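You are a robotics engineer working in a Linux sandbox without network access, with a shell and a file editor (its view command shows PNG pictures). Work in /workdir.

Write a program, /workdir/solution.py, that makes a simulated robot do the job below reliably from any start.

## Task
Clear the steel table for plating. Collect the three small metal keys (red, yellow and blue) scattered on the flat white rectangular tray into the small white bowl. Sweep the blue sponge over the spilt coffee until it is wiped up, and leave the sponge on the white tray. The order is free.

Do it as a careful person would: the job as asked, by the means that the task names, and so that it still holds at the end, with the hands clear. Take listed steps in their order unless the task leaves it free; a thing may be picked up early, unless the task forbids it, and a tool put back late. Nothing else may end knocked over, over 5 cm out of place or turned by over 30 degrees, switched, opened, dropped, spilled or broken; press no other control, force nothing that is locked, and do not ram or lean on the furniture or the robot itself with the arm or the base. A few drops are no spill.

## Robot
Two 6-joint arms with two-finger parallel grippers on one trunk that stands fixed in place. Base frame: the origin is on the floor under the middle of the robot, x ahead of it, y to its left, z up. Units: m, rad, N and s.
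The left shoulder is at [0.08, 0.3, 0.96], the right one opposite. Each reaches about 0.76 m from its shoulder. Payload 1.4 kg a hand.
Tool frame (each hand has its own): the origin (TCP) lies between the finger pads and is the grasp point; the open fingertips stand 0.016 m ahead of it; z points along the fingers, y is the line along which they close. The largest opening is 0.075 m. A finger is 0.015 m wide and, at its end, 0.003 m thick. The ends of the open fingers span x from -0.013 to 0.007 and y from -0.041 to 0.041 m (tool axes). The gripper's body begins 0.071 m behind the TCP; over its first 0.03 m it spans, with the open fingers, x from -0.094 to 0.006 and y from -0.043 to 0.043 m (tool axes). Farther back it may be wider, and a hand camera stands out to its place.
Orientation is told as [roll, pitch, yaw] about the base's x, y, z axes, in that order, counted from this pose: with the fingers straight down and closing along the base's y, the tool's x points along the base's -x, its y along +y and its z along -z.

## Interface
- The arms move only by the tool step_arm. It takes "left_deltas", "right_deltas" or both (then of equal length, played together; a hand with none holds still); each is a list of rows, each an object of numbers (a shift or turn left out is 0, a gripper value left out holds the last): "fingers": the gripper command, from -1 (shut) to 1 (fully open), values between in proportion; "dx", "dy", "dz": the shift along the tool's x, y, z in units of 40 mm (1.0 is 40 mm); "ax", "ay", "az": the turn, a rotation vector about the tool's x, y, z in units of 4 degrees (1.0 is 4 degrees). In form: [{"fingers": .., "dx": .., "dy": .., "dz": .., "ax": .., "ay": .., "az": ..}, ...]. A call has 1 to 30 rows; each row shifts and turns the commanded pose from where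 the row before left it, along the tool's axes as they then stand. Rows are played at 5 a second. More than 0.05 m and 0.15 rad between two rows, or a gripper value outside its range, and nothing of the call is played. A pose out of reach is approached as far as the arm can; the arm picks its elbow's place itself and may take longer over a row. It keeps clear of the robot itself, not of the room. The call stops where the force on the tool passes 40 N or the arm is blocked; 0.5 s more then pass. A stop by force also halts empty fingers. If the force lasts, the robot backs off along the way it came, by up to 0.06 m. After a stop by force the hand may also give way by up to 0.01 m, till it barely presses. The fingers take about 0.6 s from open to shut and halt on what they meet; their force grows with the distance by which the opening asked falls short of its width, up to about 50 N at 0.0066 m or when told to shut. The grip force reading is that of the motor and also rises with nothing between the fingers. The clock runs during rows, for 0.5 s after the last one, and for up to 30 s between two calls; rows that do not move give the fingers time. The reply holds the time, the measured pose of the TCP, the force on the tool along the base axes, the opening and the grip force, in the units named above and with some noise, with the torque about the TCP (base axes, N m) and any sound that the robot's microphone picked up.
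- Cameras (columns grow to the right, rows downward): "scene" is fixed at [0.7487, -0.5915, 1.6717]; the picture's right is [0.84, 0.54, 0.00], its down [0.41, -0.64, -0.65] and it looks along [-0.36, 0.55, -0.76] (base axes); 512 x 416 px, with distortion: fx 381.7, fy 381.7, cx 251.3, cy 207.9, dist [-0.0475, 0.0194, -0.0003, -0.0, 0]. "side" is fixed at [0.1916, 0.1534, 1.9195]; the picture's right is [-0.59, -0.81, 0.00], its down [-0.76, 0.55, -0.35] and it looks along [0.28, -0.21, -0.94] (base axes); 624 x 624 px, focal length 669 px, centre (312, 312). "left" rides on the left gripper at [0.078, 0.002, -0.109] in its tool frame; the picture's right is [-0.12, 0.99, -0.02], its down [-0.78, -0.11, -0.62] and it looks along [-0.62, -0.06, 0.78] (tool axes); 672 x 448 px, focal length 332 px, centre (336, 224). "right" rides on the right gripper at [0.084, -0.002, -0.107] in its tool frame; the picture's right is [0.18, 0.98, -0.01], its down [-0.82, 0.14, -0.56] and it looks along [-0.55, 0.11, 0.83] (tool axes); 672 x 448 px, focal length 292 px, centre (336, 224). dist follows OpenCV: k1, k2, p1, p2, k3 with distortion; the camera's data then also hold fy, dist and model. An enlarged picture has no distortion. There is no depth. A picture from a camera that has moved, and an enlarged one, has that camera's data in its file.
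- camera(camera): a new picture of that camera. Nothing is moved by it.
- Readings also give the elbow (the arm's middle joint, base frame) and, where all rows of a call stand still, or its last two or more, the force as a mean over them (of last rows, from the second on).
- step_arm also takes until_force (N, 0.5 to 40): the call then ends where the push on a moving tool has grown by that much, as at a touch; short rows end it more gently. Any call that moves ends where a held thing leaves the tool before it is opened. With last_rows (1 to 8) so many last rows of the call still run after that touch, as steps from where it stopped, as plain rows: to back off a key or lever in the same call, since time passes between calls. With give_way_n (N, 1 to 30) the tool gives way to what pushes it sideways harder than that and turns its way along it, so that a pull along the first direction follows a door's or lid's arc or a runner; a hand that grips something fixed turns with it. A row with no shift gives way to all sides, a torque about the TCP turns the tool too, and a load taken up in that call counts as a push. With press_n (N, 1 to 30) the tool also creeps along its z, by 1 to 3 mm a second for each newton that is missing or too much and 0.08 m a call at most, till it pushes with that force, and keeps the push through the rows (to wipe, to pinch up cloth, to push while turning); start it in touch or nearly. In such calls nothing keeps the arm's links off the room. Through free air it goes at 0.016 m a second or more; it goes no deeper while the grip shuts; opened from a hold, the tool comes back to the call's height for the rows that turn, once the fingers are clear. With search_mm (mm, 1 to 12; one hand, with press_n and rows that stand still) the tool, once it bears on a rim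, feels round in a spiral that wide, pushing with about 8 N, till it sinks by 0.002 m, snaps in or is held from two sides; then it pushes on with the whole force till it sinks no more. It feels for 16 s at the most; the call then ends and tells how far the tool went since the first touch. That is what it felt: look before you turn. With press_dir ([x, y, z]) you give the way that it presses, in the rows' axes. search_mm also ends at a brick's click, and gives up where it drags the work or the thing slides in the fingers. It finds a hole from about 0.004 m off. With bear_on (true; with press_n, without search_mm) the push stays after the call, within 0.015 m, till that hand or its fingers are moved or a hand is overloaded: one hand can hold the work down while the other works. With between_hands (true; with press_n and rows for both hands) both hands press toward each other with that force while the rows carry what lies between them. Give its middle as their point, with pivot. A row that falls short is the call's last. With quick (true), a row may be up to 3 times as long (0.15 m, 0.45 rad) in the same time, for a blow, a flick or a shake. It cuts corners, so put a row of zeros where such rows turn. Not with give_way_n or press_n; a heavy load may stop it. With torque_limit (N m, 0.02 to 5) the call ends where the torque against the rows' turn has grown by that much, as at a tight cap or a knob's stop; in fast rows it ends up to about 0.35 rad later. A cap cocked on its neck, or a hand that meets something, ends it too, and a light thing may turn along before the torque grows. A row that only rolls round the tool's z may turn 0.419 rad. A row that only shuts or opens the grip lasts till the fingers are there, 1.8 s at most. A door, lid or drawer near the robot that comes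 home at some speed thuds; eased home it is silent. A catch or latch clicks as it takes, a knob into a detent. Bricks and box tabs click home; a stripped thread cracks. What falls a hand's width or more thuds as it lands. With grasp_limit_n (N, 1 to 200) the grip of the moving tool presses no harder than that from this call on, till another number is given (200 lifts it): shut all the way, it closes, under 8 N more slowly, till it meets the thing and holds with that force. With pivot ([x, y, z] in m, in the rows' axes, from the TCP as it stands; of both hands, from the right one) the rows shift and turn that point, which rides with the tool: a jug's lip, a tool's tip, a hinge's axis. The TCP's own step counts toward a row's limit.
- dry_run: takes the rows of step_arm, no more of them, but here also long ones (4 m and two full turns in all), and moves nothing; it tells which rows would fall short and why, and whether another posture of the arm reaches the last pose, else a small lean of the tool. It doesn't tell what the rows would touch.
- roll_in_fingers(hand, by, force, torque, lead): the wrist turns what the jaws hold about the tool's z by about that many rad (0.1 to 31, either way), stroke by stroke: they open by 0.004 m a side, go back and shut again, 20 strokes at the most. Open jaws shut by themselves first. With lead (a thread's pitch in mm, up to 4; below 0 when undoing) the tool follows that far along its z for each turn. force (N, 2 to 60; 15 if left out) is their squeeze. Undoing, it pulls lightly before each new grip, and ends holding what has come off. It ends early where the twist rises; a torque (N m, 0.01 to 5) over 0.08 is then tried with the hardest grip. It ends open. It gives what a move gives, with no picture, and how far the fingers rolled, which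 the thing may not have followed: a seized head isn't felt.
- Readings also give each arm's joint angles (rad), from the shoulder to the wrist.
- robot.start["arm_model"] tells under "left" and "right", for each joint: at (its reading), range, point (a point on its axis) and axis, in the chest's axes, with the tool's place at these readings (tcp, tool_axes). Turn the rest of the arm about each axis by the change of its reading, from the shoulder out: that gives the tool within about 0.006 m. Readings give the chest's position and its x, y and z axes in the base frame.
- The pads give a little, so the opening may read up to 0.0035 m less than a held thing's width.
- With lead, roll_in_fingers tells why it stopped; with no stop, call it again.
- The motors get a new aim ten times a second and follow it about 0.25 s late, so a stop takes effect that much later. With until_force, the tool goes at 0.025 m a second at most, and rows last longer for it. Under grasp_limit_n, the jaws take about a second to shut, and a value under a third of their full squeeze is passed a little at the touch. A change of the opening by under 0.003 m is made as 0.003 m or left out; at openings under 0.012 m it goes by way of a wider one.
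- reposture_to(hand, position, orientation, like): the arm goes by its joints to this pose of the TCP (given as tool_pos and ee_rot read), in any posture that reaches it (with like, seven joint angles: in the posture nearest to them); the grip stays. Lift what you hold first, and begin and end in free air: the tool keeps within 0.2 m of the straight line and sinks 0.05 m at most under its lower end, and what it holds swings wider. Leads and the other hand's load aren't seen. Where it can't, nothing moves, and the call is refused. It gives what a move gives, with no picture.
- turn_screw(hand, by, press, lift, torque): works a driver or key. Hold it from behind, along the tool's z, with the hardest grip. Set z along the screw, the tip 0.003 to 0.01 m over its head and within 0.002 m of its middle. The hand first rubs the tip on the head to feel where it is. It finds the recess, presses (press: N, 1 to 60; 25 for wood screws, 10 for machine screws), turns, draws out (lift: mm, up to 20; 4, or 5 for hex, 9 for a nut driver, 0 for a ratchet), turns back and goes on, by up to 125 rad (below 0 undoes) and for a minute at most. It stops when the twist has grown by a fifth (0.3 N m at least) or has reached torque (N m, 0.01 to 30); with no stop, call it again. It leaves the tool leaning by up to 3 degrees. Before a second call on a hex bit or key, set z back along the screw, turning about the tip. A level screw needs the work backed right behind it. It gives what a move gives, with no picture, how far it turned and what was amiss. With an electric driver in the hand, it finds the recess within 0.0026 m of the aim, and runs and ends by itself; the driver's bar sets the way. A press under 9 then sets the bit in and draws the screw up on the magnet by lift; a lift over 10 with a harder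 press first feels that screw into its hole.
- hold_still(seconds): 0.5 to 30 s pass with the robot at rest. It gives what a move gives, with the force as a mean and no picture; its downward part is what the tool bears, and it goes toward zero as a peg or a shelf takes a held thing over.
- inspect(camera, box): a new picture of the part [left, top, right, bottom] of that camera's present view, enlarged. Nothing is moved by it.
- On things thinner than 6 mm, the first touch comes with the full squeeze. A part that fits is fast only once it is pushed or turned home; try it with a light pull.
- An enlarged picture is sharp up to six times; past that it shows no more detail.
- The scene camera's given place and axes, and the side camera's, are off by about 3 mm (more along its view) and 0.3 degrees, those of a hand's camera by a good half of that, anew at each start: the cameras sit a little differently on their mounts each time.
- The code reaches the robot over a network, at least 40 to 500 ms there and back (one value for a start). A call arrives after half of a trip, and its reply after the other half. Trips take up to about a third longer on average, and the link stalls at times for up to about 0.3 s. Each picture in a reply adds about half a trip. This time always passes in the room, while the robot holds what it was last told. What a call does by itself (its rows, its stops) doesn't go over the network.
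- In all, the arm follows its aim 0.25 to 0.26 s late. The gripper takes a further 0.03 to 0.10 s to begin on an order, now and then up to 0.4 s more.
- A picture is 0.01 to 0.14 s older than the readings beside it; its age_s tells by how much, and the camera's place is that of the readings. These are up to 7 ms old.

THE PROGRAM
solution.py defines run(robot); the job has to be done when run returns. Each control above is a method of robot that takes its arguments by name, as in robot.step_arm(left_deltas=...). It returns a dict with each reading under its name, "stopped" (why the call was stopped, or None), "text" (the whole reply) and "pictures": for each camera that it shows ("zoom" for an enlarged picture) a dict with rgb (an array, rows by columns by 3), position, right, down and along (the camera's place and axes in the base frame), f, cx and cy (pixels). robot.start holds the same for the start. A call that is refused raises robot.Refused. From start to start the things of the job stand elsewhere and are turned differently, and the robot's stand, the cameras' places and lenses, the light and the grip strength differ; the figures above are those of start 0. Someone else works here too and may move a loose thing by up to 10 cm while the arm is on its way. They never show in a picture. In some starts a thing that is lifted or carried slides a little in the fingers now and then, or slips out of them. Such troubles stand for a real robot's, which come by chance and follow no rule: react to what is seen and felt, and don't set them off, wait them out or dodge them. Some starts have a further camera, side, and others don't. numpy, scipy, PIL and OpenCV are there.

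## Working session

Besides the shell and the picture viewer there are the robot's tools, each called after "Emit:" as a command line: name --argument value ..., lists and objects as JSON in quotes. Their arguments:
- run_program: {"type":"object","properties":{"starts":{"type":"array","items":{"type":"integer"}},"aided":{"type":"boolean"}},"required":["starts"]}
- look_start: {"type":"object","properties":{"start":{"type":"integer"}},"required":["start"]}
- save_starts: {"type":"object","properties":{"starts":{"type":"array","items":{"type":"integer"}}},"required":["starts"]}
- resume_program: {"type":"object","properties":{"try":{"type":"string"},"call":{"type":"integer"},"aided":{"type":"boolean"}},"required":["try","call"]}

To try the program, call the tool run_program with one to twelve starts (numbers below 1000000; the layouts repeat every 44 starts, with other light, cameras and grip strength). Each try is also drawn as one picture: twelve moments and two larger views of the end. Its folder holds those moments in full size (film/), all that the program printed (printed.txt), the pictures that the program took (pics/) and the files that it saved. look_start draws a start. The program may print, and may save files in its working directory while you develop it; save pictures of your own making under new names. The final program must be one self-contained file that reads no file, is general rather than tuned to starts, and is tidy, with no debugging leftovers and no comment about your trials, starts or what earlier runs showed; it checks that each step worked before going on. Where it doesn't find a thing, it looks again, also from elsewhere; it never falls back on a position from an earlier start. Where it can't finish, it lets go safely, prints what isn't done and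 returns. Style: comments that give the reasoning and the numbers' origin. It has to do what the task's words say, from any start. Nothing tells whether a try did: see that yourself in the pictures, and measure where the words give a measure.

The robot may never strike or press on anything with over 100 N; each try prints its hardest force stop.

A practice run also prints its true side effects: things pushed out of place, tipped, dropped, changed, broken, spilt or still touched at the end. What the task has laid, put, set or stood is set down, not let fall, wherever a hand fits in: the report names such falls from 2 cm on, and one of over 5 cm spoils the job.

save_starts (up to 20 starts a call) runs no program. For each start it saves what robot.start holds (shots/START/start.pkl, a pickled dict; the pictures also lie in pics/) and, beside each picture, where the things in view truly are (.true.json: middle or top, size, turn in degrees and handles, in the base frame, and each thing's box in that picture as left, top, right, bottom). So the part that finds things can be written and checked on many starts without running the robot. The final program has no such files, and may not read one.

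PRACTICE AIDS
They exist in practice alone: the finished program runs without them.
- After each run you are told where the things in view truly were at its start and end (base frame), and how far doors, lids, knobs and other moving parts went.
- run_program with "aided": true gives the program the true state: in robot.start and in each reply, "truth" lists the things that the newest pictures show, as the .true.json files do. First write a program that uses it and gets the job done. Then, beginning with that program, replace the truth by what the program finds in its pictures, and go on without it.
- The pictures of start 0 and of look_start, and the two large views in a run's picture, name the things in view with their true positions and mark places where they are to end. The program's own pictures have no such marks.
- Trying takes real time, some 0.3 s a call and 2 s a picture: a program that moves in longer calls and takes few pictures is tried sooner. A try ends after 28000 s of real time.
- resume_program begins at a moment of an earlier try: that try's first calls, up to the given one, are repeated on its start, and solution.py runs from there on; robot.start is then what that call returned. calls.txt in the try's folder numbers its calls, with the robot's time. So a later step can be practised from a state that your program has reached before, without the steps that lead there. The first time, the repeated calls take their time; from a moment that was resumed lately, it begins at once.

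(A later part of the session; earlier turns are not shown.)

```bash
cd /workdir; ls; wc -l src/*.py; cat dev/mk.sh dev/build.sh; cat dev/trace.py
```

```text
dev
pics
runs
shots
solution.py
src
start0
view
  130 src/p1_arm.py
  409 src/p2_vision.py
  253 src/p3_world.py
  170 src/p4_motion.py
   75 src/p5_eyes.py
  135 src/p6_plan.py
  376 src/p7_job.py
 1548 total
#!/bin/bash
cd /workdir; cat src/p*.py > dev/sol.py
#!/bin/bash
cd /workdir; dev/mk.sh; cat dev/sol.py dev/harness.py "$@" > solution.py
def _wrap(cls,name,after=None,before=None):
    f=getattr(cls,name)
    def g(self,*a,**k):
        if before: before(self,*a)
        r=f(self,*a,**k)
        if after: after(self,r,*a)
        return r
    setattr(cls,name,g)
def instrument(R):
    def state(arm,tag):
        w=arm.world; R.say(tag,arm.hand[0],'r %.3f tilt %.0f'%(arm.radial(arm.pose()[0])[0],np.degrees(np.arccos(-arm.pose()[1][2,2]))),'lag',arm.lag()*1e3,'low %.1f gap %.1f F %.0f'%(arm.lowest()*1e3,w.gap[arm.hand]*1e3,w.squeeze[arm.hand]))
    _wrap(World,'find',lambda w,m,pic,n,r:R.say('   find',pic.camera,n,'%.2f'%m.quality if m else '--',(m.p-w.place(n))*1e3 if m else ''))
    _wrap(World,'put',None,lambda w,n,p,*a:R.say('   put',n,p*1e3,'MOVED %.0f'%(1e3*length((p-w.place(n))[:2])) if n in w.standing else ''))
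    _wrap(Arm,'settle',lambda a,r,*_:state(a,'  settled'))
    _wrap(Arm,'ease',None,lambda a:state(a,'  ease'))
    _wrap(Arm,'set_gap',lambda a,r,g:state(a,'  set_gap'))
    _wrap(Eyes,'in_bowl',lambda e,r,k,p:R.say('  in_bowl',k,p.camera,r))
    _wrap(Eyes,'hunt',lambda e,r,n,*a:R.say('hunt',n,r))
    _wrap(Job,'approach',lambda j,r,a,n,*_:R.say('approach',a.hand,n,'cost %.1f'%r[0].cost,r[0].label,r[0].gap))
    _wrap(Job,'coffee_left',lambda j,r,a:R.say('coffee_left',len(r)*.04))
    _wrap(Job,'find_coffee',lambda j,r,a:R.say('coffee',r.mean(0)*1e3,len(r)*.04))
    for n in ('set_on_tray','put_in_bowl','scrub','clear_hands','find_key_again'): _wrap(Job,n,None,lambda j,*a,n=n:R.say(n,'cpu %.0f'%_time.process_time()))
def run(robot):
    R=Rec(robot); instrument(R)
    import builtins
    def pr(*a,**k):
        builtins.print(*a,**k)
        if not k: R.say('PRINT',*a)
    globals()['print']=pr
    try: Job(R).do()
    except Exception: R.say(traceback.format_exc()); print(traceback.format_exc()[-200:])
    finally: R.save()
```

```bash
cd /workdir; cat src/p1_arm.py src/p2*.py
```

```text
import functools
import itertools

import cv2
import numpy as np
from scipy.spatial.transform import Rotation

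UP = np.array([0.0, 0.0, 1.0])
HANDS = ("left", "right")
rad = np.radians


class Trouble(Exception):
    """A step did not work; the text says which."""


# ---------------------------------------------------------------- geometry

def unit(v):
    v = np.asarray(v, float)
    return v / np.maximum(np.linalg.norm(v, axis=-1, keepdims=True), 1e-12)


def length(v):
    return np.linalg.norm(v, axis=-1)


def wrap(angle, period=2 * np.pi):
    return (angle + period / 2) % period - period / 2


def turn(vector):
    return Rotation.from_rotvec(vector).as_matrix()


def turn_vector(matrix):
    return Rotation.from_matrix(matrix).as_rotvec()


def about(axis, angle):
    """Rotation matrices about x, y or z (0, 1, 2) for an array of angles."""
    angle = np.asarray(angle, float)
    i, j = (axis + 1) % 3, (axis + 2) % 3
    m = np.zeros(angle.shape + (3, 3))
    m[..., axis, axis] = 1
    m[..., i, i] = m[..., j, j] = np.cos(angle)
    m[..., j, i] = np.sin(angle)
    m[..., i, j] = -np.sin(angle)
    return m


def level(angle):
    """Horizontal unit vectors at these headings."""
    return about(2, angle)[..., 0]


def heading_of(v):
    return np.arctan2(v[..., 1], v[..., 0])


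def attitude(heading, tilt, lean=0.0):
    """Tool axes with the fingers tilted from straight down toward a heading.

    The closing line lies across the heading, and `lean` off the horizontal.
    """
    return about(2, heading) @ about(0, lean) @ about(1, np.pi - np.asarray(tilt))


def placed(points, p, R):
    """Points of a body at one pose or at an array of poses."""
    return np.asarray(p)[..., None, :] + points @ np.swapaxes(R, -1, -2)


def combinations(*values):
    return [a.ravel() for a in np.meshgrid(*values, indexing="ij")]


class Kinematics:
    """Closed-form model of one arm, with its lengths taken from arm_model.

    The arm is a vertical turning joint, three parallel pitch joints, a wrist
    yaw and a roll. Its angles are counted here from the upright, stretched arm.
    """

    def __init__(self, start, hand):
        model, chest = start["arm_model"][hand], np.array(start["chest position"])
        real = [i for i, (low, high) in enumerate(model["range"]) if high > low]
        point, axis = np.array(model["point"])[real] + chest, np.array(model["axis"])[real]
        tcp, R = np.array(model["tcp"]) + chest, np.array(model["tool_axes"]).T
        z = R[:, 2]
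        wrist = point[5] + z * ((point[4] - point[5]) @ z)
        self.foot = np.array([point[0, 0], point[0, 1], point[1, 2]])
        self.offset = length(point[1, :2] - point[0, :2])
        self.links = length(np.diff([point[1], point[2], point[3], wrist], axis=0))
        self.wrist = R.T @ (wrist - tcp)
        sense = np.sign([axis[0, 2], 1, 1, 1, axis[4] @ np.cross(axis[1], z), axis[5] @ z])
        ends = (np.array(model["range"])[real].T - np.array(model["at"])[real]) * sense
        ends += self.joints(tcp, R)
        self.low, self.high = ends.min(0) + 0.01, ends.max(0) - 0.01
        self.low[2] = 0.2  # the elbow stays bent, 3 mm short of the stretched arm

    def joints(self, p, R):
        """Joint angles for tool poses; too far a pose gives a straight elbow."""
        upper, fore, last = self.links
        w = p + R @ self.wrist - self.foot
        swing = heading_of(w)
        local = about(2, -swing) @ R
        pitch = np.arctan2(local[..., 0, 2], local[..., 2, 2]) % (2 * np.pi)
        yaw = -np.arcsin(np.clip(local[..., 1, 2], -1, 1))
        roll = np.arctan2(local[..., 1, 0], local[..., 1, 1])
        out = length(w[..., :2]) - self.offset - last * np.sin(pitch)
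        up = w[..., 2] - last * np.cos(pitch)
        span = np.hypot(out, up)
        elbow = np.arccos(np.clip((span**2 - upper**2 - fore**2) / (2 * upper * fore), -1, 1))
        shoulder = np.arctan2(out, up) - np.arctan2(fore * np.sin(elbow),
                                                    upper + fore * np.cos(elbow))
        return np.stack([swing, shoulder, elbow, pitch - shoulder - elbow, yaw, roll], -1)

    def chain(self, q):
        """The places of the shoulder, the elbow and the two joints of the wrist."""
        pitch = np.cumsum(q[..., :4] * [0, 1, 1, 1], -1)
        links = np.r_[0, self.links]
        out = self.offset + np.cumsum(np.sin(pitch) * links, -1)
        up = np.cumsum(np.cos(pitch) * links, -1)
        return self.foot + level(q[..., :1]) * out[..., None] + UP * up[..., None]

    def pose(self, q):
        R = (about(2, q[..., 0]) @ about(1, q[..., 1:4].sum(-1))
             @ about(0, q[..., 4]) @ about(2, q[..., 5]))
        return self.chain(q)[..., 3, :] - R @ self.wrist, R


# ------------------------------------------------------------------ pictures

def ramp(x, low, high):
    return np.clip((x - low) / (high - low), 0, 1)


def white_of(rgb):
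    """A camera's colour cast: steel, floor and robot are grey and fill its view."""
    pixels = rgb[::3, ::3].reshape(-1, 3).astype(np.float32)
    top = pixels.max(1)
    grey = pixels[(top > 45) & (top < 248) & (np.ptp(pixels, axis=1) < 0.3 * top)]
    if not len(grey):
        return np.ones(3, np.float32)
    return np.median(grey / grey.mean(1, keepdims=True), 0)


class Picture:
    """One picture with its camera, freed of the colour cast."""

    def __init__(self, camera, data, white):
        self.camera = camera
        self.p = np.array(data["position"], float)
        self.R = np.stack([data["right"], data["down"], data["along"]], 1)
        self.f = np.array([data["f"], data.get("fy", data["f"])])
        self.centre = np.array([data["cx"], data["cy"]]) - 0.5  # pixel middles
        self.dist = np.array(data.get("dist", np.zeros(5)), float)
        rgb = cv2.GaussianBlur(data["rgb"].astype(np.float32), (0, 0), 0.8)
        # All channels are cut at one level, so that overexposed steel stays grey.
        self.rgb = np.minimum(rgb / white, 255 / white.max()).astype(np.float32)
        self.hue, self.saturation, self.value = cv2.split(
            cv2.cvtColor(self.rgb, cv2.COLOR_RGB2HSV))
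        self.clear = np.ones(self.hue.shape, np.float32)  # 0 where the robot hides the view

    def project(self, points):
        """Pixels of points, and the pixels per metre at each."""
        d = (points - self.p) @ self.R
        depth = np.maximum(d[..., 2:], 0.005)
        xy = d[..., :2] / depth
        r2 = np.minimum((xy**2).sum(-1, keepdims=True), 1.5)
        xy = xy * (1 + self.dist[0] * r2 + self.dist[1] * r2**2)
        return self.centre + self.f * xy, self.f[0] / depth[..., 0]

    def tint(self, hue, spread, low, high):
        """From 0 to 1: how far each pixel has this hue, saturated from `low` up."""
        off = np.abs(wrap(self.hue - hue, 360))
        return (ramp(off, spread + 5, spread - 5) * ramp(self.saturation, low, high)
                * ramp(self.value, 20, 40)).astype(np.float32)

    def shows(self, points):
        """For each point, whether it is in the frame and not behind the robot."""
        return sample(self.clear, self.project(np.atleast_2d(points))[0][None])[0] > 0.9


def sample(image, pixels):
    return cv2.remap(image, np.clip(pixels, -1e4, 1e4).astype(np.float32), None, cv2.INTER_LINEAR)


class TopView:
    """A square of a horizontal plane, resampled from a picture; rows run along x."""

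    def __init__(self, picture, centre, radius, step):
        count = int(radius / step)
        ticks = np.arange(-count, count + 1) * step
        x, y = np.meshgrid(ticks, ticks, indexing="ij")
        self.points = centre + np.stack([x, y, 0 * x], -1)
        self.pixels, scale = picture.project(self.points)
        self.blur = np.clip(0.35 * step * scale[count, count], 0.1, 2.0)
        self.clear = sample(picture.clear, self.pixels) > 0.9

    def of(self, image):
        return sample(cv2.GaussianBlur(image, (0, 0), self.blur), self.pixels)


def correlate(image, kernel):
    return cv2.filter2D(image.astype(np.float32), -1, kernel.astype(np.float32),
                        borderType=cv2.BORDER_CONSTANT)


def disc(radius):
    return cv2.getStructuringElement(cv2.MORPH_ELLIPSE, (2 * radius + 1, 2 * radius + 1))


def ring_round(mask, inner, outer):
    mask = mask.astype(np.uint8)
    return cv2.dilate(mask, disc(outer)) > cv2.dilate(mask, disc(inner))


def peak_along(score):
    """Per row: the place of the highest score, to a fraction of a column, and that score."""
    at = np.clip(score.argmax(1), 1, score.shape[1] - 2)
    a, b, c = (score[np.arange(len(score)), at + k] for k in (-1, 0, 1))
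    return at + np.clip(0.5 * (c - a) / np.maximum(2 * b - a - c, 1e-6), -1, 1), b


# -------------------------------------------------------------------- shapes

def box(x, y, z, rounding=0.0):
    """A rounded box: the middles of its eight corner balls, and their radius."""
    spans = [(low + rounding, high - rounding) for low, high in (x, y, z)]
    return np.array(list(itertools.product(*spans))), rounding


def filled(corners, step):
    """Points at most `step` apart throughout a part with eight corners."""
    points = corners.reshape(2, 2, 2, 3)
    for _ in range(3):
        count = int(length(points[1] - points[0]).max() / step) + 2
        points = np.moveaxis(np.linspace(points[0], points[1], count), 0, 2)
    return points.reshape(-1, 3)


class Solid:
    """A coloured thing of convex parts, known by its silhouette."""

    def __init__(self, parts, tints, step, period, roughness, ragged=()):
        self.parts, self.tints, self.ragged = parts, tints, list(ragged)
        self.step, self.period, self.roughness = step, period, roughness
        self.yaws = np.arange(0, period, rad(7.5))
        self.height = parts[0][0][:, 2].mean()
        self.radius = max(length(c[:, :2]).max() + r for c, r in parts)
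        self.points = np.vstack([filled(c + r * np.sign(c - c.mean(0)), self.radius / 8)
                                 for c, r in parts])

    def distance(self, local):
        return np.min([length(local - np.clip(local, c.min(0), c.max(0))) - r
                       for c, r in self.parts + self.ragged], 0)

    def layers(self, picture, view):
        return [view.of(picture.tint(*tint)) * view.clear for tint in self.tints]

    def kernels(self, yaw, sight):
        """Per part: its colour inside the silhouette counts for, round it against."""
        half = int(1.5 * self.radius / self.step) + 6
        masks = []
        for corners, rounding in self.parts:
            points = corners @ about(2, yaw).T
            points = points[:, :2] - (points[:, 2:] - self.height) * sight[:2] / min(sight[2], -0.3)
            cells = np.round(points[:, ::-1] / self.step + half).astype(np.int32)
            mask = np.zeros((2 * half + 1,) * 2, np.uint8)
            cv2.fillConvexPoly(mask, cv2.convexHull(cells), 1)
            masks.append(cv2.dilate(mask, disc(int(rounding / self.step))) > 0)
        rings = [ring_round(mask, 1, 4) & ~np.any(masks, 0) for mask in masks]
        shares = np.sqrt([mask.sum() for mask in masks])
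        return [share / shares.sum() * (mask / mask.sum() - ring / ring.sum())
                for share, mask, ring in zip(shares, masks, rings)]

    def silhouette(self, picture, p, R):
        """Points every 2 mm: on the body, in the picture, and the outward direction there."""
        hulls, found = [], []
        for corners, rounding in self.parts + self.ragged:
            pixels, scale = picture.project(placed(corners, p, R))
            order = cv2.convexHull(pixels.astype(np.float32), returnPoints=False)[:, 0]
            along = unit(np.roll(pixels[order], -1, 0) - pixels[order])
            normals = np.stack([along[:, 1], -along[:, 0]], 1)
            bounds = (normals * pixels[order]).sum(1) + (rounding + 0.001) * scale[order]
            hulls.append((corners[order], normals, bounds))
        for index, (_, rounding) in enumerate(self.parts):
            corners, normals, _ = hulls[index]
            for a, b, normal in zip(corners, np.roll(corners, -1, 0), normals):
                count = int(length(b - a) / 0.002) + 1
                body = a + (b - a) * (np.arange(count)[:, None] + 0.5) / count
                pixels, scale = picture.project(placed(body, p, R))
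                pixels = pixels + normal * rounding * scale[:, None]
                free = np.ones(count, bool)
                for _, other_normals, bounds in hulls[:index] + hulls[index + 1:]:
                    free &= (pixels @ other_normals.T - bounds).max(1) > 1
                found.append((body[free], pixels[free], np.tile(normal, (free.sum(), 1))))
        return [np.concatenate(column) for column in zip(*found)]

    def inside(self, picture):
        return np.max([picture.tint(*tint) for tint in self.tints], 0)

    def edges(self, picture, p, R, reach):
        """Per outline point: how many pixels farther out the picture shows the edge."""
        body, pixels, normals = self.silhouette(picture, p, R)
        limit = np.minimum(reach * picture.project(placed(body, p, R))[1] + 2, 60)
        count = int(limit.max()) + 3
        ticks = np.arange(-count, count + 1)
        line = pixels[:, None] + ticks[:, None] * normals[:, None]
        inside, rgb = sample(self.inside(picture), line), sample(picture.rgb, line)
        clear = sample(picture.clear, line) > 0.9
        clear = clear[:, :-6] & clear[:, 6:]
        # The edge is the steepest change of colour across which the tint is lost.
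        score = length(rgb[:, 4:-2] - rgb[:, 2:-4]) * ramp(inside[:, :-6] - inside[:, 6:], 0, 0.8)
        at, strength = peak_along(score * clear * (np.abs(ticks[3:-3]) < limit[:, None]))
        return body, normals, at + ticks[3], clear[:, count - 3], strength > 3


def finger(side, gap, stations):
    """Corners of one finger in tool axes, at the given rows of FINGER."""
    return np.array([(x, side * (gap / 2 + y), z) for z, back, front, thickness in FINGER[stations]
                     for x in (back, front) for y in (0, thickness)])


class FingerTips(Solid):
    """The dark ends of the two fingers, in tool axes."""

    def __init__(self, gap):
        super().__init__([(finger(side, gap, [0, 1]), 0.0) for side in (-1, 1)], [], 0, 0, 0.0003)

    def inside(self, picture):
        darkest = cv2.erode(picture.value, disc(5))
        return ramp(picture.value - darkest, 50, 15) * (darkest < 110)


class Rim:
    """A white thing on bright steel, known by its rim: a rectangle with round corners."""

    def __init__(self, half_x, half_y, corner, wall):
        """`wall` is its section, from the foot up: how far outside the rim, and how high."""
        self.wall, height = np.array(wall), wall[-1][1] + 0.002
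        self.core, self.corner = np.array([half_x, half_y]) - corner, corner
        self.height, self.period = height, np.pi if self.core.any() else rad(1)
        self.yaws = np.arange(0, self.period, rad(2))
        self.radius, self.step, self.roughness = length(self.core) + corner, 0.002, 0.0012
        angles = (np.arange(72) + 0.5) * np.pi / 36
        loop = level(angles) * corner + np.sign(level(angles)) * [*self.core, 0]
        loop = np.vstack([loop, loop[:1]])
        run = np.r_[0, np.cumsum(length(np.diff(loop, axis=0)))]
        ticks = np.linspace(0, run[-1], int(run[-1] / 0.003), endpoint=False)
        self.points = np.stack([np.interp(ticks, run, c) for c in loop.T], 1) + UP * height
        self.normals = np.cross(unit(np.roll(self.points, -1, 0) - np.roll(self.points, 1, 0)), UP)

    def beyond(self, local):
        """How far points lie outside the rim's line, seen from above."""
        d = np.abs(local[..., :2]) - self.core
        return length(np.maximum(d, 0)) + np.minimum(d.max(-1), 0) - self.corner

    def distance(self, local):
        section = np.stack([self.beyond(local), local[..., 2]], -1)
        gaps = []
        for start, run in zip(self.wall, np.diff(self.wall, axis=0)):
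            along = np.clip((section - start) @ run / (run @ run), 0, 1)
            gaps.append(length(section - start - along[..., None] * run))
        return np.min(gaps, 0) - 0.0025

    def layers(self, picture, view):
        """Directions (as doubled angles) of edges and of thin light lines, faint or strong."""
        shade = np.log(view.of(picture.rgb).mean(2) + 10)
        gx, gy = np.gradient(shade)
        xx, yy, xy = (cv2.Sobel(shade, -1, *order) / 4 for order in ((0, 2), (2, 0), (1, 1)))
        clear = cv2.erode(view.clear.astype(np.uint8), disc(2))
        # The streaks of brushed steel stay under about 1 % and so count for little.
        edge = 0.5 * clear / (gx**2 + gy**2 + 0.012**2)
        line = 0.8 * clear * (xx + yy < 0) / np.sqrt((xx - yy)**2 + 4 * xy**2 + 0.025**2)
        return [cv2.GaussianBlur(layer, (0, 0), 0.7) for layer in
                ((gx**2 - gy**2) * edge - (xx - yy) * line, 2 * gx * gy * edge - 2 * xy * line)]

    def kernels(self, yaw, sight):
        half = int(self.radius / self.step) + 2
        cells = np.round((self.points @ about(2, yaw).T)[:, :2] / self.step).astype(int) + half
        angles = 2 * (heading_of(self.normals) + yaw)
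        kernels = np.zeros((2, 2 * half + 1, 2 * half + 1))
        for kernel, values in zip(kernels, (np.cos(angles), np.sin(angles))):
            np.add.at(kernel, tuple(cells.T), values / len(cells))
        return kernels

    def edges(self, picture, p, R, reach):
        """As Solid.edges; the rim's top is a line lighter than the shade 3 mm to either side."""
        step, side = 0.0005, 6
        count = int((reach + 0.001) / step) + side
        ticks = np.arange(-count, count + 1) * step
        across = self.points[:, None] + ticks[:, None] * self.normals[:, None]
        line = picture.project(p + across @ R.T)[0]
        shade = cv2.GaussianBlur(np.log(sample(picture.rgb, line).mean(2) + 10), (0, 0), 1.2)
        clear = sample(picture.clear, line) > 0.9
        clear = clear[:, :-2 * side] & clear[:, 2 * side:]
        rises = [np.clip(shade[:, side:-side] - beside, -0.1, 0.1) for beside
                 in (shade[:, :-2 * side], shade[:, 2 * side:])]
        score = (rises[0] + rises[1] + 2 * np.minimum(*rises)) * clear
        at, strength = peak_along(cv2.GaussianBlur(score, (7, 1), 1.5))
        along = unit(np.roll(line[:, count], -1, 0) - np.roll(line[:, count], 1, 0))
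        normals = np.stack([along[:, 1], -along[:, 0]], 1)
        per_tick = ((line[:, count + 1] - line[:, count]) * normals).sum(1)
        return (self.points, normals, (at + side - count) * per_tick,
                clear[:, count - side], strength > 0.015)


def search(picture, shape, centre, radius, count, apart):
    """The likeliest (score, place, yaw) of a shape standing at the height of `centre`."""
    middle = centre + UP * shape.height
    view = TopView(picture, middle, radius + shape.radius, shape.step)
    layers = shape.layers(picture, view)
    best, best_yaw = np.full(view.clear.shape, -1.0), np.zeros(view.clear.shape)
    for yaw in shape.yaws:
        kernels = shape.kernels(yaw, unit(middle - picture.p))
        weights = np.abs(kernels).sum(0)
        # A thing partly out of view is judged by the share that shows.
        share = np.maximum(correlate(view.clear, weights / weights.sum()), 0.3)
        score = sum(map(correlate, layers, kernels)) / np.sqrt(share)
        best_yaw[score > best] = yaw
        best = np.maximum(best, score)
    best[length(view.points - middle) > radius] = -1
    found = []
    for _ in range(count):
        cell = np.unravel_index(best.argmax(), best.shape)
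        found.append((best[cell], view.points[cell] - UP * shape.height, best_yaw[cell]))
        best[length(view.points - view.points[cell]) < apart] = -1
    return found


class Match:
    """A shape's pose fitted to the edges in one picture (robust Gauss-Newton).

    `spread` is the covariance (shift, then turn) of the first guess. `agrees` is
    the share of the outline in free view that has an edge on it, `quality` the same
    but less where most is hidden, and `weight` the inverse covariance of the pose
    from this picture alone.
    """

    def __init__(self, picture, shape, p, R, spread, reach=0.008):
        prior, moved = np.linalg.inv(spread), np.zeros(6)
        for reach in reach * np.array([1, 0.7, 0.5, 0.35, 0.3]):
            body, normals, miss, shown, found = shape.edges(picture, p, R, reach)
            arms = body @ R.T
            pixels, scale = picture.project(p + arms)
            slope = np.stack([((picture.project(p + arms + d)[0] - pixels) * normals).sum(1)
                              for d in np.eye(3) * 1e-5], 1) / 1e-5
            J = np.hstack([slope, np.cross(arms, slope)])
            noise = np.hypot(0.7, shape.roughness * length(slope))
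            step = np.zeros(6)
            for tolerance in (reach * scale, 0.5 * reach * scale, 3 * noise, 2 * noise, 2 * noise):
                rest = miss - J @ step
                # Neighbouring edge points err together: eight count as one. Shade and
                # blur also swell or shrink the whole outline, which tells no distance.
                w = (shown & found) / (1 + (rest / tolerance)**2)**2 / noise**2 / 8
                swell = 0.6 * noise
                gain = J.T * w - np.outer(J.T @ (w * swell), w * swell) / (1 + w @ swell**2)
                step = np.linalg.solve(gain @ J + prior, gain @ miss - prior @ moved)
            p, R, moved = p + step[:3], turn(step[3:]) @ R, moved + step
        rest = miss - J @ step
        self.p, self.R, self.weight, self.pull = p, R, gain @ J, gain @ rest
        near = np.abs(rest) < 2 * noise + 0.0005 * scale
        self.agrees = (shown & found & near).sum() / max(shown.sum(), 1)
        self.quality = self.agrees * ramp(shown.mean(), 0, 0.6)


def patches(mask):
    count, labels = cv2.connectedComponents(mask.astype(np.uint8))
    return [labels == k for k in range(1, count)]


def stains(picture, centre, radius):
    """Brown patches of 8 to 80 cm2 with bare steel all round, each as an array of points."""
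    view = TopView(picture, centre, radius, STAIN_CELL)
    brown = ((view.of(picture.tint(*COFFEE)) > 0.5) & view.clear).astype(np.uint8)
    brown = cv2.morphologyEx(brown, cv2.MORPH_CLOSE, disc(3))  # over the highlights
    brown = cv2.morphologyEx(brown, cv2.MORPH_OPEN, disc(2))
    saturation, value = view.of(picture.saturation), view.of(picture.value)
    found = []
    for patch in patches(brown):
        if 8e-4 < patch.sum() * STAIN_CELL**2 < 80e-4:
            steel = (saturation < 0.2) & (value > 0.75 * np.median(value[patch])) & view.clear
            if steel[ring_round(patch, 3, 9)].mean() > 0.6:
                found.append(view.points[patch])
    return found


def traces(picture, stain):
    """What is left of a stain, as points, and the share of its place that the picture shows."""
    view = TopView(picture, stain.mean(0), 0.1, STAIN_CELL)
    place = np.zeros(view.clear.shape, np.uint8)
    cells = np.round((stain - view.points[0, 0])[:, :2] / STAIN_CELL).astype(int)
    place[tuple(np.clip(cells, 0, len(place) - 1).T)] = 1
    clear = cv2.erode(view.clear.astype(np.uint8), disc(2)) > 0
    around = ring_round(place, 8, 16) & clear
    if not around.any():
        return stain[:0], 0.0
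    rgb = cv2.GaussianBlur(view.of(picture.rgb), (0, 0), 1.0)
    brown = (rgb[..., 0] - rgb[..., 2]) / (rgb[..., 0] + rgb[..., 2] + 30)
    # Standing coffee measures 0.3, the film that a single stroke leaves 0.045. The
    # sponge's blue reflection may tinge the steel, so its warmer part is the measure.
    left = (brown > np.percentile(brown[around], 70) + 0.035) & clear
    return view.points[left & (cv2.dilate(place, disc(8)) > 0)], clear[place > 0].mean()


STAIN_CELL = 0.002

# A finger as the hand cameras show it, from its tip back. Each row: z, the least and
# the greatest x there, and the thickness.
FINGER = np.array([(0.016, -0.005, 0.004, 0.002), (-0.012, -0.024, 0.0075, 0.008),
                   (-0.035, -0.040, 0.010, 0.016), (-0.066, -0.062, 0.014, 0.036)])
LINK_RADIUS = 0.055

# Sizes in metres, as measured on enlarged pictures. A key's origin lies under the
# middle of its head and its x runs along the blade; the blade's teeth are left out.
# A tint is a hue and its spread in degrees, and the saturations at which it begins
# and is full; the spreads leave room for the shifts of colour and light.
KEY_TINTS = {"red key": (0, 24, 0.25, 0.5), "yellow key": (50, 22, 0.2, 0.5),
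             "blue key": (215, 28, 0.3, 0.5)}
BRASS, PALE_BLUE, COFFEE = (45, 25, 0.12, 0.35), (200, 45, 0.05, 0.16), (22, 32, 0.17, 0.33)
KEYS = tuple(KEY_TINTS)
HEAD = np.array([0.045, 0.028, 0.0095])
BLADE_END = 0.0625
KEY_MIDDLE = np.array([0.018, 0, HEAD[2] / 2])
SPONGE = np.array([0.11, 0.07, 0.035])
TRAY_FLOOR = 0.004
KEY_PARTS = [box((-HEAD[0] / 2, HEAD[0] / 2), (-HEAD[1] / 2, HEAD[1] / 2), (0, HEAD[2]), 0.003),
             box((0.02, BLADE_END), (-0.0042, 0.0042), (0.0033, 0.006))]
KEY_TEETH = box((0.034, 0.058), (-0.0068, -0.003), (0.0033, 0.006))
SHAPES = {name: Solid(KEY_PARTS, [tint, BRASS], 0.0015, 2 * np.pi, 0.0003, [KEY_TEETH])
          for name, tint in KEY_TINTS.items()}
SHAPES["sponge"] = Solid([box((-SPONGE[0] / 2, SPONGE[0] / 2), (-SPONGE[1] / 2, SPONGE[1] / 2),
                              (0, SPONGE[2]), 0.004)], [PALE_BLUE], 0.003, np.pi, 0.0012)
SHAPES["tray"] = Rim(0.098, 0.128, 0.012, [(0, -0.01), (0, 0.01)])
SHAPES["bowl"] = Rim(0.0675, 0.0675, 0.0675,
                     [(-0.0675, 0.005), (-0.034, 0.005), (-0.012, 0.024), (0, 0.054)])
```

```bash
cd /workdir; cat src/p3*.py src/p4*.py
```

```text
# -------------------------------------------------------- where everything is

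def tool_reading(reply, hand):
    R = Rotation.from_euler("xyz", reply[hand + "_ee_rot"]).as_matrix() @ about(1, np.pi)
    return np.array(reply[hand + "_tool_pos"]), R


def within(frame, pose):
    """A pose in the axes of another."""
    return frame[1].T @ (pose[0] - frame[0]), frame[1].T @ pose[1]


def carried(frame, pose):
    """The reverse of `within`, also for an array of frames."""
    return frame[0] + frame[1] @ pose[0], frame[1] @ pose[1]


def nudged(pose, error):
    return carried(pose, (error[:3], turn(error[3:])))


def difference(a, b):
    return np.r_[a[0] - b[0], turn_vector(a[1] @ b[1].T)]


class Filter:
    """An iterated Kalman filter whose state is made of named parts."""

    def __init__(self):
        self.slots, self.x, self.P = {}, np.zeros(0), np.zeros((0, 0))

    def __getitem__(self, name):
        return self.x[self.slots[name]]

    def reset(self, name, mean, sigma):
        if name not in self.slots:
            self.slots[name] = slice(len(self.x), len(self.x) + len(sigma))
            self.x, self.P = np.pad(self.x, (0, len(sigma))), np.pad(self.P, (0, len(sigma)))
        slot = self.slots[name]
        self.x[slot], self.P[slot], self.P[:, slot] = mean, 0, 0
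        self.loosen(name, sigma)

    def loosen(self, name, sigma):
        self.P[self.slots[name], self.slots[name]] += np.diag(sigma)**2

    def slope(self, function):
        here, columns = function(), []
        for i in range(len(self.x)):
            self.x[i] += 1e-6
            columns.append((function() - here) / 1e-6)
            self.x[i] -= 1e-6
        return here, np.stack(columns, 1)

    def update(self, miss, weight, pull=0.0, gate=np.inf):
        """Bring miss() toward zero, unless that takes more than `gate` standard deviations."""
        before = self.x.copy()
        for _ in range(3):
            rest, H = self.slope(miss)
            spread = H @ self.P @ H.T
            damping = np.linalg.inv(np.eye(len(H)) + weight @ spread)
            push = damping @ (pull - weight @ (rest + H @ (before - self.x)))
            self.x = before + self.P @ H.T @ push
        if push @ spread @ push > gate**2:
            self.x = before
            return False
        self.P = self.P - self.P @ H.T @ damping @ weight @ H @ self.P
        self.P = (self.P + self.P.T) / 2
        return True


# Standard deviations of a thing's x, y, height, two tilts and yaw: when it has been
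# slid over what it stands on, and when it has fallen and may lie on an edge.
SLID = np.array([0.05, 0.05, 0.0003, 0.003, 0.003, 0.5])
FALLEN = np.array([0.05, 0.05, 0.004, 0.06, 0.06, 0.5])
# What play in the joints adds to a hand's pose from one move to the next.
PLAY = np.r_[[0.0008] * 3, [rad(0.25)] * 3]


class World(Filter):
    """The table's height, the things, and the errors of both arms and of all cameras.

    A hand is up to 15 mm and 7 degrees from where its motors say, far too much for a
    key. Every thing seen in any picture corrects one common estimate, so each arm is
    calibrated by its own camera as it works.
    """

    def __init__(self, start):
        super().__init__()
        self.kinematics = {hand: Kinematics(start, hand) for hand in HANDS}
        self.white = {name: white_of(data["rgb"]) for name, data in start["pictures"].items()}
        self.cameras = {name: Picture(name, data, self.white[name])
                        for name, data in start["pictures"].items()}
        self.mounts = {name: (picture.p, picture.R) for name, picture in self.cameras.items()}
        self.fixed = [name for name in ("scene", "side") if name in self.cameras]
        self.joints, self.gap, self.squeeze = {}, {}, {}
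        self.standing = set()  # the things whose place on the table or the tray is known
        self.load = {}  # per hand: the thing that it holds, and its pose in the tool's axes
        self.read(start)
        # A kitchen table's height is only the first guess.
        self.reset("table", 0.88, [0.02])
        for name in self.cameras:
            share = 0.6 if name in HANDS else 1.0
            self.reset((name, "mount"), 0, share * np.r_[0.0035, 0.0035, 0.007, [rad(0.35)] * 3])
        for hand in HANDS:
            self.mounts[hand] = within(tool_reading(start, hand), self.mounts[hand])
            self.reset((hand, "joints"), 0, rad([1, 1, 1.5, 3, 3, 3]))
            self.reset((hand, "foot"), 0, [0.01] * 3)
            self.reset((hand, "tool"), 0, [0.002] * 3 + [rad(0.3)] * 3)
            self.reset((hand, "play"), 0, PLAY)

    def read(self, reply):
        for hand in HANDS:
            self.joints[hand] = self.kinematics[hand].joints(*tool_reading(reply, hand))
            self.gap[hand] = reply[hand + "_finger_gap"]
            self.squeeze[hand] = reply[hand + "_finger_force"]

    @property
    def table(self):
        return self["table"][0]

    def tool(self, hand, q=None):
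        """The true tool pose at these motor angles (the present ones if left out)."""
        q = self.joints[hand] if q is None else q
        p, R = self.kinematics[hand].pose(q + self[hand, "joints"])
        return nudged((p + self[hand, "foot"], R), self[hand, "tool"] + self[hand, "play"])

    def motors(self, hand, p, R, spare=0.06):
        """The motor angles for true tool poses, and whether `spare` rad remain at each joint."""
        p, R = nudged((p, R), -self[hand, "tool"] - self[hand, "play"])
        arm = self.kinematics[hand]
        q = arm.joints(p - self[hand, "foot"], R) - self[hand, "joints"]
        return q, ((q > arm.low + spare) & (q < arm.high - spare)).all(-1)

    def camera_pose(self, name):
        mount = nudged(self.mounts[name], self[name, "mount"])
        return carried(self.tool(name), mount) if name in HANDS else mount

    def pose(self, name):
        x, y, z, roll, pitch, yaw = self[name]
        return np.array([x, y, z + self.table]), turn([roll, pitch, 0]) @ about(2, yaw)

    def upright(self, name):
        return self.place(name), about(2, self[name][5])

    def place(self, name):
        return self.pose(name)[0]

    def floor(self, p):
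        """The point under p on the tray, or beside the tray on the table."""
        on_tray = "tray" in self.standing and self.beyond("tray", p) < 0
        return np.array([p[0], p[1], self.table + TRAY_FLOOR * on_tray])

    def put(self, name, p, yaw, flat=False):
        """Begin a thing's estimate anew. A key or the sponge may lie on an edge."""
        loose = isinstance(SHAPES[name], Solid)
        height = self.floor(p)[2] - self.table if loose else 0
        self.reset(name, [p[0], p[1], height, 0, 0, yaw], FALLEN if loose and not flat else SLID)

    def beyond(self, name, points):
        """How far points lie outside the rim of the tray or the bowl."""
        p, R = self.pose(name)
        return SHAPES[name].beyond((points - p) @ R)

    def hand_parts(self, hand, gap):
        """Convex parts of a hand, by their corners in tool axes."""
        parts = [finger(side, gap, [k, k + 1]) for k in range(3) for side in (-1, 1)]
        x, y, z = self.mounts[hand][0]
        camera = box((x - 0.012, x + 0.026), (y - 0.016, y + 0.016), (z - 0.03, z + 0.006))
        stalk = box((-0.02, x), (y - 0.014, y + 0.014), (z - 0.025, z))
        rail = box((-0.094, 0.01), np.array([-1, 1]) * max(0.048, gap / 2 + 0.036), (-0.1, -0.066))
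        motor = box((-0.076, -0.012), (-0.032, 0.032), (-0.19, -0.1))
        return parts + [corners for corners, _ in (rail, motor, stalk, camera)]

    def aim(self, picture, without=None):
        """Give a picture its estimated pose, and mask what the robot and its loads hide."""
        picture.p, picture.R = self.camera_pose(picture.camera)
        picture.clear[:] = 1
        for hand in HANDS:
            tool, margin = self.tool(hand), 0.002 if hand == picture.camera else 0.008
            parts = [(placed(corners, *tool), margin)
                     for corners in self.hand_parts(hand, self.gap[hand])]
            if hand in self.load and self.load[hand][0] != without:
                name, grip = self.load[hand]
                parts += [(placed(corners, *carried(tool, grip)), rounding + 0.004)
                          for corners, rounding in SHAPES[name].parts]
            chain = self.kinematics[hand].chain(self.joints[hand] + self[hand, "joints"])
            parts += [(chain[k:k + 2], LINK_RADIUS) for k in range(len(chain) - 1)]
            for corners, radius in parts:
                if ((corners - picture.p) @ picture.R[:, 2]).min() > 0.01:
                    pixels, scale = picture.project(corners)
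                    circle = level(np.arange(12) * np.pi / 6)[:, None, :2] * radius
                    outline = np.clip(pixels + circle * scale[:, None], -2e4, 2e4).reshape(-1, 2)
                    cv2.fillConvexPoly(picture.clear, cv2.convexHull(outline.astype(np.int32)), 0)
        return picture

    def seen_from(self, picture, pose):
        """Where a pose would seem to be, to a picture that keeps its present aim."""
        return carried((picture.p, picture.R), within(self.camera_pose(picture.camera), pose))

    def find(self, picture, name, radius):
        """The best match of a thing within `radius` of its last place, if it is a good one."""
        shape, pose = SHAPES[name], self.pose(name)
        self.aim(picture)
        H = self.slope(lambda: difference(self.seen_from(picture, self.pose(name)), pose))[1]
        spread = H @ self.P @ H.T
        radius += 3 * np.sqrt(min(np.trace(spread[:3, :3]), 0.02**2))
        # An unsure camera may show the thing larger or smaller: try it in steps of 12 %.
        rung = 0.12 * abs(picture.p[2] - pose[0][2])
        rungs = min(int(3 * np.sqrt(spread[2, 2]) / rung), 4)
        spread += np.diag(SLID)**2
        matches = [Match(picture, shape, *pose, spread)]
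        if matches[0].quality < 0.85:
            found = [hit for k in range(-rungs, rungs + 1)
                     for hit in search(picture, shape, pose[0] + UP * k * rung, radius, 3, 0.012)]
            matches += [Match(picture, shape, p, about(2, yaw), spread) for score, p, yaw
                        in sorted(found, key=lambda hit: -hit[0])[:4] if score > 0.25]
        best = max(matches, key=lambda match: match.quality)
        return best if best.quality > (0.6 if name in self.standing else 0.68) else None

    def see(self, picture, name, radius=0.12):
        """Correct the estimate by one thing in one picture; tells whether it was there."""
        match = self.find(picture, name, radius)
        if match is None:
            return False
        period = SHAPES[name].period if name in self.standing else 1e-3
        self[name][5] += period * np.round((heading_of(match.R[:, 0]) - self[name][5]) / period)

        def miss():
            return difference(self.seen_from(picture, self.pose(name)), (match.p, match.R))

        if not self.update(miss, match.weight, match.pull, gate=4.5):
            # No error of arm or camera explains this: the thing has been moved.
            if match.quality < 0.72:
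                return False
            self.put(name, match.p, heading_of(match.R[:, 0]))
            if not self.update(miss, match.weight, match.pull, gate=6):
                return False
        self.standing.add(name)
        return True

    def see_fingers(self, picture):
        """The fingertips in a hand's own picture tell how its camera sits on its bracket."""
        hand = picture.camera
        picture.p, picture.R = self.camera_pose(hand)
        picture.clear[:] = 1
        match = Match(picture, FingerTips(self.gap[hand]), *self.tool(hand),
                      np.diag([0.002] * 3 + [0.003] * 3)**2, reach=0.005)
        if match.agrees > 0.5:
            self.update(lambda: difference(self.seen_from(picture, self.tool(hand)),
                                           (match.p, match.R)),
                        match.weight / 4, match.pull / 4, gate=4.5)


# -------------------------------------------------------------------- moving

OPEN = 0.075
# Hand and load cross the table this high: over the bowl and the stacked plates
# (65 mm), with room for the arm's sag.
CROSSING = 0.08
FAST, SLOW = 0.028, 0.008  # metres a row
# Friction stops the tool up to this far short of its goal. The soft arm presses with
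# about 0.7 N for each millimetre more that it is sent into something.
FRICTION = 0.008


class Arm:
    """Drives one arm along paths of motor angles, which it sends as rows of step_arm."""

    def __init__(self, robot, world, hand):
        self.robot, self.world, self.hand = robot, world, hand
        self.kinematics = world.kinematics[hand]
        self.gap, self.goal, self.trim = world.gap[hand], world.joints[hand], np.zeros(6)
        self.command = self.kinematics.pose(self.goal)
        # At home the hand is drawn in and up from where it began, clear of the table.
        swing = self.goal[0]
        self.home = self.kinematics.joints(self.kinematics.foot + 0.24 * level(swing) + 0.06 * UP,
                                           attitude(swing, rad(10)))

    def pose(self, q=None):
        return self.world.tool(self.hand, q)

    def radial(self, p):
        """The distance and the heading of a place from this arm's foot."""
        d = p - self.kinematics.foot
        return length(d[..., :2]), heading_of(d)

    def tilt_for(self, p):
        """The least tilt of the hand with which it reaches a place."""
        tilts = rad(np.arange(0, 76))
        reached = self.world.motors(self.hand, p, attitude(self.radial(p)[1], tilts))[1]
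        return tilts[reached].min(initial=tilts[-1])

    def holds(self):
        """Whether the load is still there: the fingers squeeze, yet aren't shut."""
        return (self.hand in self.world.load and self.world.gap[self.hand] > 0.002
                and self.world.squeeze[self.hand] > 2.5)

    def row(self, q, gap):
        pose = self.kinematics.pose(q)
        shift, R = within(self.command, pose)
        self.command = pose
        values = [*(shift / 0.04), *(turn_vector(R) / rad(4)), np.clip(2 * gap / OPEN - 1, -1, 1)]
        return dict(zip(("dx", "dy", "dz", "ax", "ay", "az", "fingers"),
                        np.round(values, 7).tolist()))

    def play(self, path, gaps):
        """One row for each set of motor angles; any stop but a false alarm is a Trouble."""
        path = np.clip(path, self.kinematics.low, self.kinematics.high)
        self.world.reset((self.hand, "play"), 0.8 * self.world[self.hand, "play"], PLAY)
        done = 0
        while done < len(path):
            part = path[done:done + 30]
            rows = [self.row(q, gap) for q, gap in zip(part, gaps[done:])]
            reply = self.robot.step_arm(**{self.hand + "_deltas": rows})
            self.world.read(reply)
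            why = reply["stopped"] or "".join(name for name in reply if "out of reach" in name)
            if not why:
                done += len(part)
                continue
            # After a stop the robot takes the measured pose as the commanded one.
            here = self.world.joints[self.hand]
            self.command = self.kinematics.pose(here)
            if "left the tool" not in why or not self.holds():
                self.goal, self.trim = here, np.zeros(6)
                raise Trouble(f"the {self.hand} arm {why}")
            # A sponge that gives in the grip is taken for lost.
            done += max(length(part - here).argmin(), 1)

    def go(self, *goals, pace=FAST, rest=1):
        """Move through sets of motor angles, then `rest` rows for the arm to catch up."""
        path = []
        for goal in goals:
            way = length(difference(self.pose(goal), self.pose(self.goal)).reshape(2, 3))
            # A turn counts by how far it swings the wrist, 0.25 m from the TCP.
            count = int(max(way[0], 0.25 * way[1], 0.2 * np.abs(goal - self.goal).max()) / pace)
            path += list(np.linspace(self.goal, goal, count + 2)[1:] + self.trim)
            self.goal = goal
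        path += path[-1:] * rest
        self.play(path, [self.gap] * len(path))

    def set_gap(self, gap):
        """Work the fingers by 8 mm a row: at full speed they flick light things away."""
        now, self.gap = self.world.gap[self.hand], min(gap, OPEN)
        gaps = np.linspace(now, self.gap, int(abs(self.gap - now) / 0.008) + 2)[1:]
        self.play([self.goal + self.trim] * len(gaps), gaps)

    def lag(self):
        """From the goal to where the TCP has got."""
        return self.pose()[0] - self.pose(self.goal)[0]

    def settle(self, across=0.0015, height=0.005, tries=4):
        """Friction leaves the joints short of their goal: aim past it by what is missing."""
        for _ in range(tries):
            if length(self.lag()[:2]) < across and abs(self.lag()[2]) < height:
                break
            self.trim = np.clip(self.trim + self.goal - self.world.joints[self.hand], -0.04, 0.04)
            self.go(self.goal, rest=0)

    def ease(self):
        """After a touch, take back most of the push."""
        here = self.world.joints[self.hand]
        self.goal, self.trim = here, 0.35 * (self.goal + self.trim - here)

    def raised(self, q, height):
        """The TCP straight up by `height`; a stretched arm has to tilt the hand for that."""
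        p, R = self.pose(q)
        R = turn(np.outer(rad(np.arange(0, 30, 0.5)), np.cross(level(q[0]), UP))) @ R
        options, reached = self.world.motors(self.hand, p + UP * height, R, 0.02)
        by_shoulder = q - np.eye(6)[1] * height / self.radial(p)[0]
        return options[reached][0] if reached.any() else by_shoulder

    def lowest(self, q=None):
        """The height over the table of the lowest point of the hand and its load."""
        points = self.world.hand_parts(self.hand, self.world.gap[self.hand])
        if self.hand in self.world.load:
            name, grip = self.world.load[self.hand]
            points.append(placed(SHAPES[name].points, *grip))
        return placed(np.vstack(points), *self.pose(q))[:, 2].min() - self.world.table

    def above(self, q, height=CROSSING):
        for _ in range(3):
            missing = height - self.lowest(q)
            if missing < 0.002:
                break
            q = self.raised(q, missing)
        return q

    def between(self, low, high):
        """Motor angles every 25 mm on the straight way up from one set toward another."""
        rise = self.pose(high)[0][2] - self.pose(low)[0][2]
        return [self.raised(low, h) for h in np.arange(0.025, rise - 0.01, 0.025)]

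    def lift(self, height=CROSSING, pace=FAST):
        top = self.above(self.goal, height)
        self.go(*self.between(self.goal, top), top, pace=pace)

    def lower(self, goal, pace=FAST):
        self.go(*self.between(goal, self.goal)[::-1], goal, pace=pace)

    def travel(self, goal, height=CROSSING):
        """Up, across and, if the goal lies lower, down to it."""
        count = int(np.abs(goal - self.goal).max() / 0.2) + 2
        across = [self.above(q, height) for q in np.linspace(self.goal, goal, count)]
        self.goal, self.trim = self.goal + self.trim, np.zeros(6)
        self.go(*self.between(self.goal, across[0]), *across,
                *self.between(goal, across[-1])[::-1], goal)

    def go_home(self):
        if self.goal is not self.home:
            self.travel(self.home)

    def view_of(self, p):
        """Motor angles at which the hand's camera looks down on a place, past the fingers."""
        heading = self.radial(p)[1]
        for short in np.arange(0.06, 0.6, 0.01):
            tcp = np.r_[(p - short * level(heading))[:2], self.world.table + 0.11]
            tilt = max(self.tilt_for(tcp), rad(12))
            if tilt < rad(35):
                break
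        q, reached = self.world.motors(self.hand, tcp, attitude(heading, tilt))
        return q if reached else self.home
```

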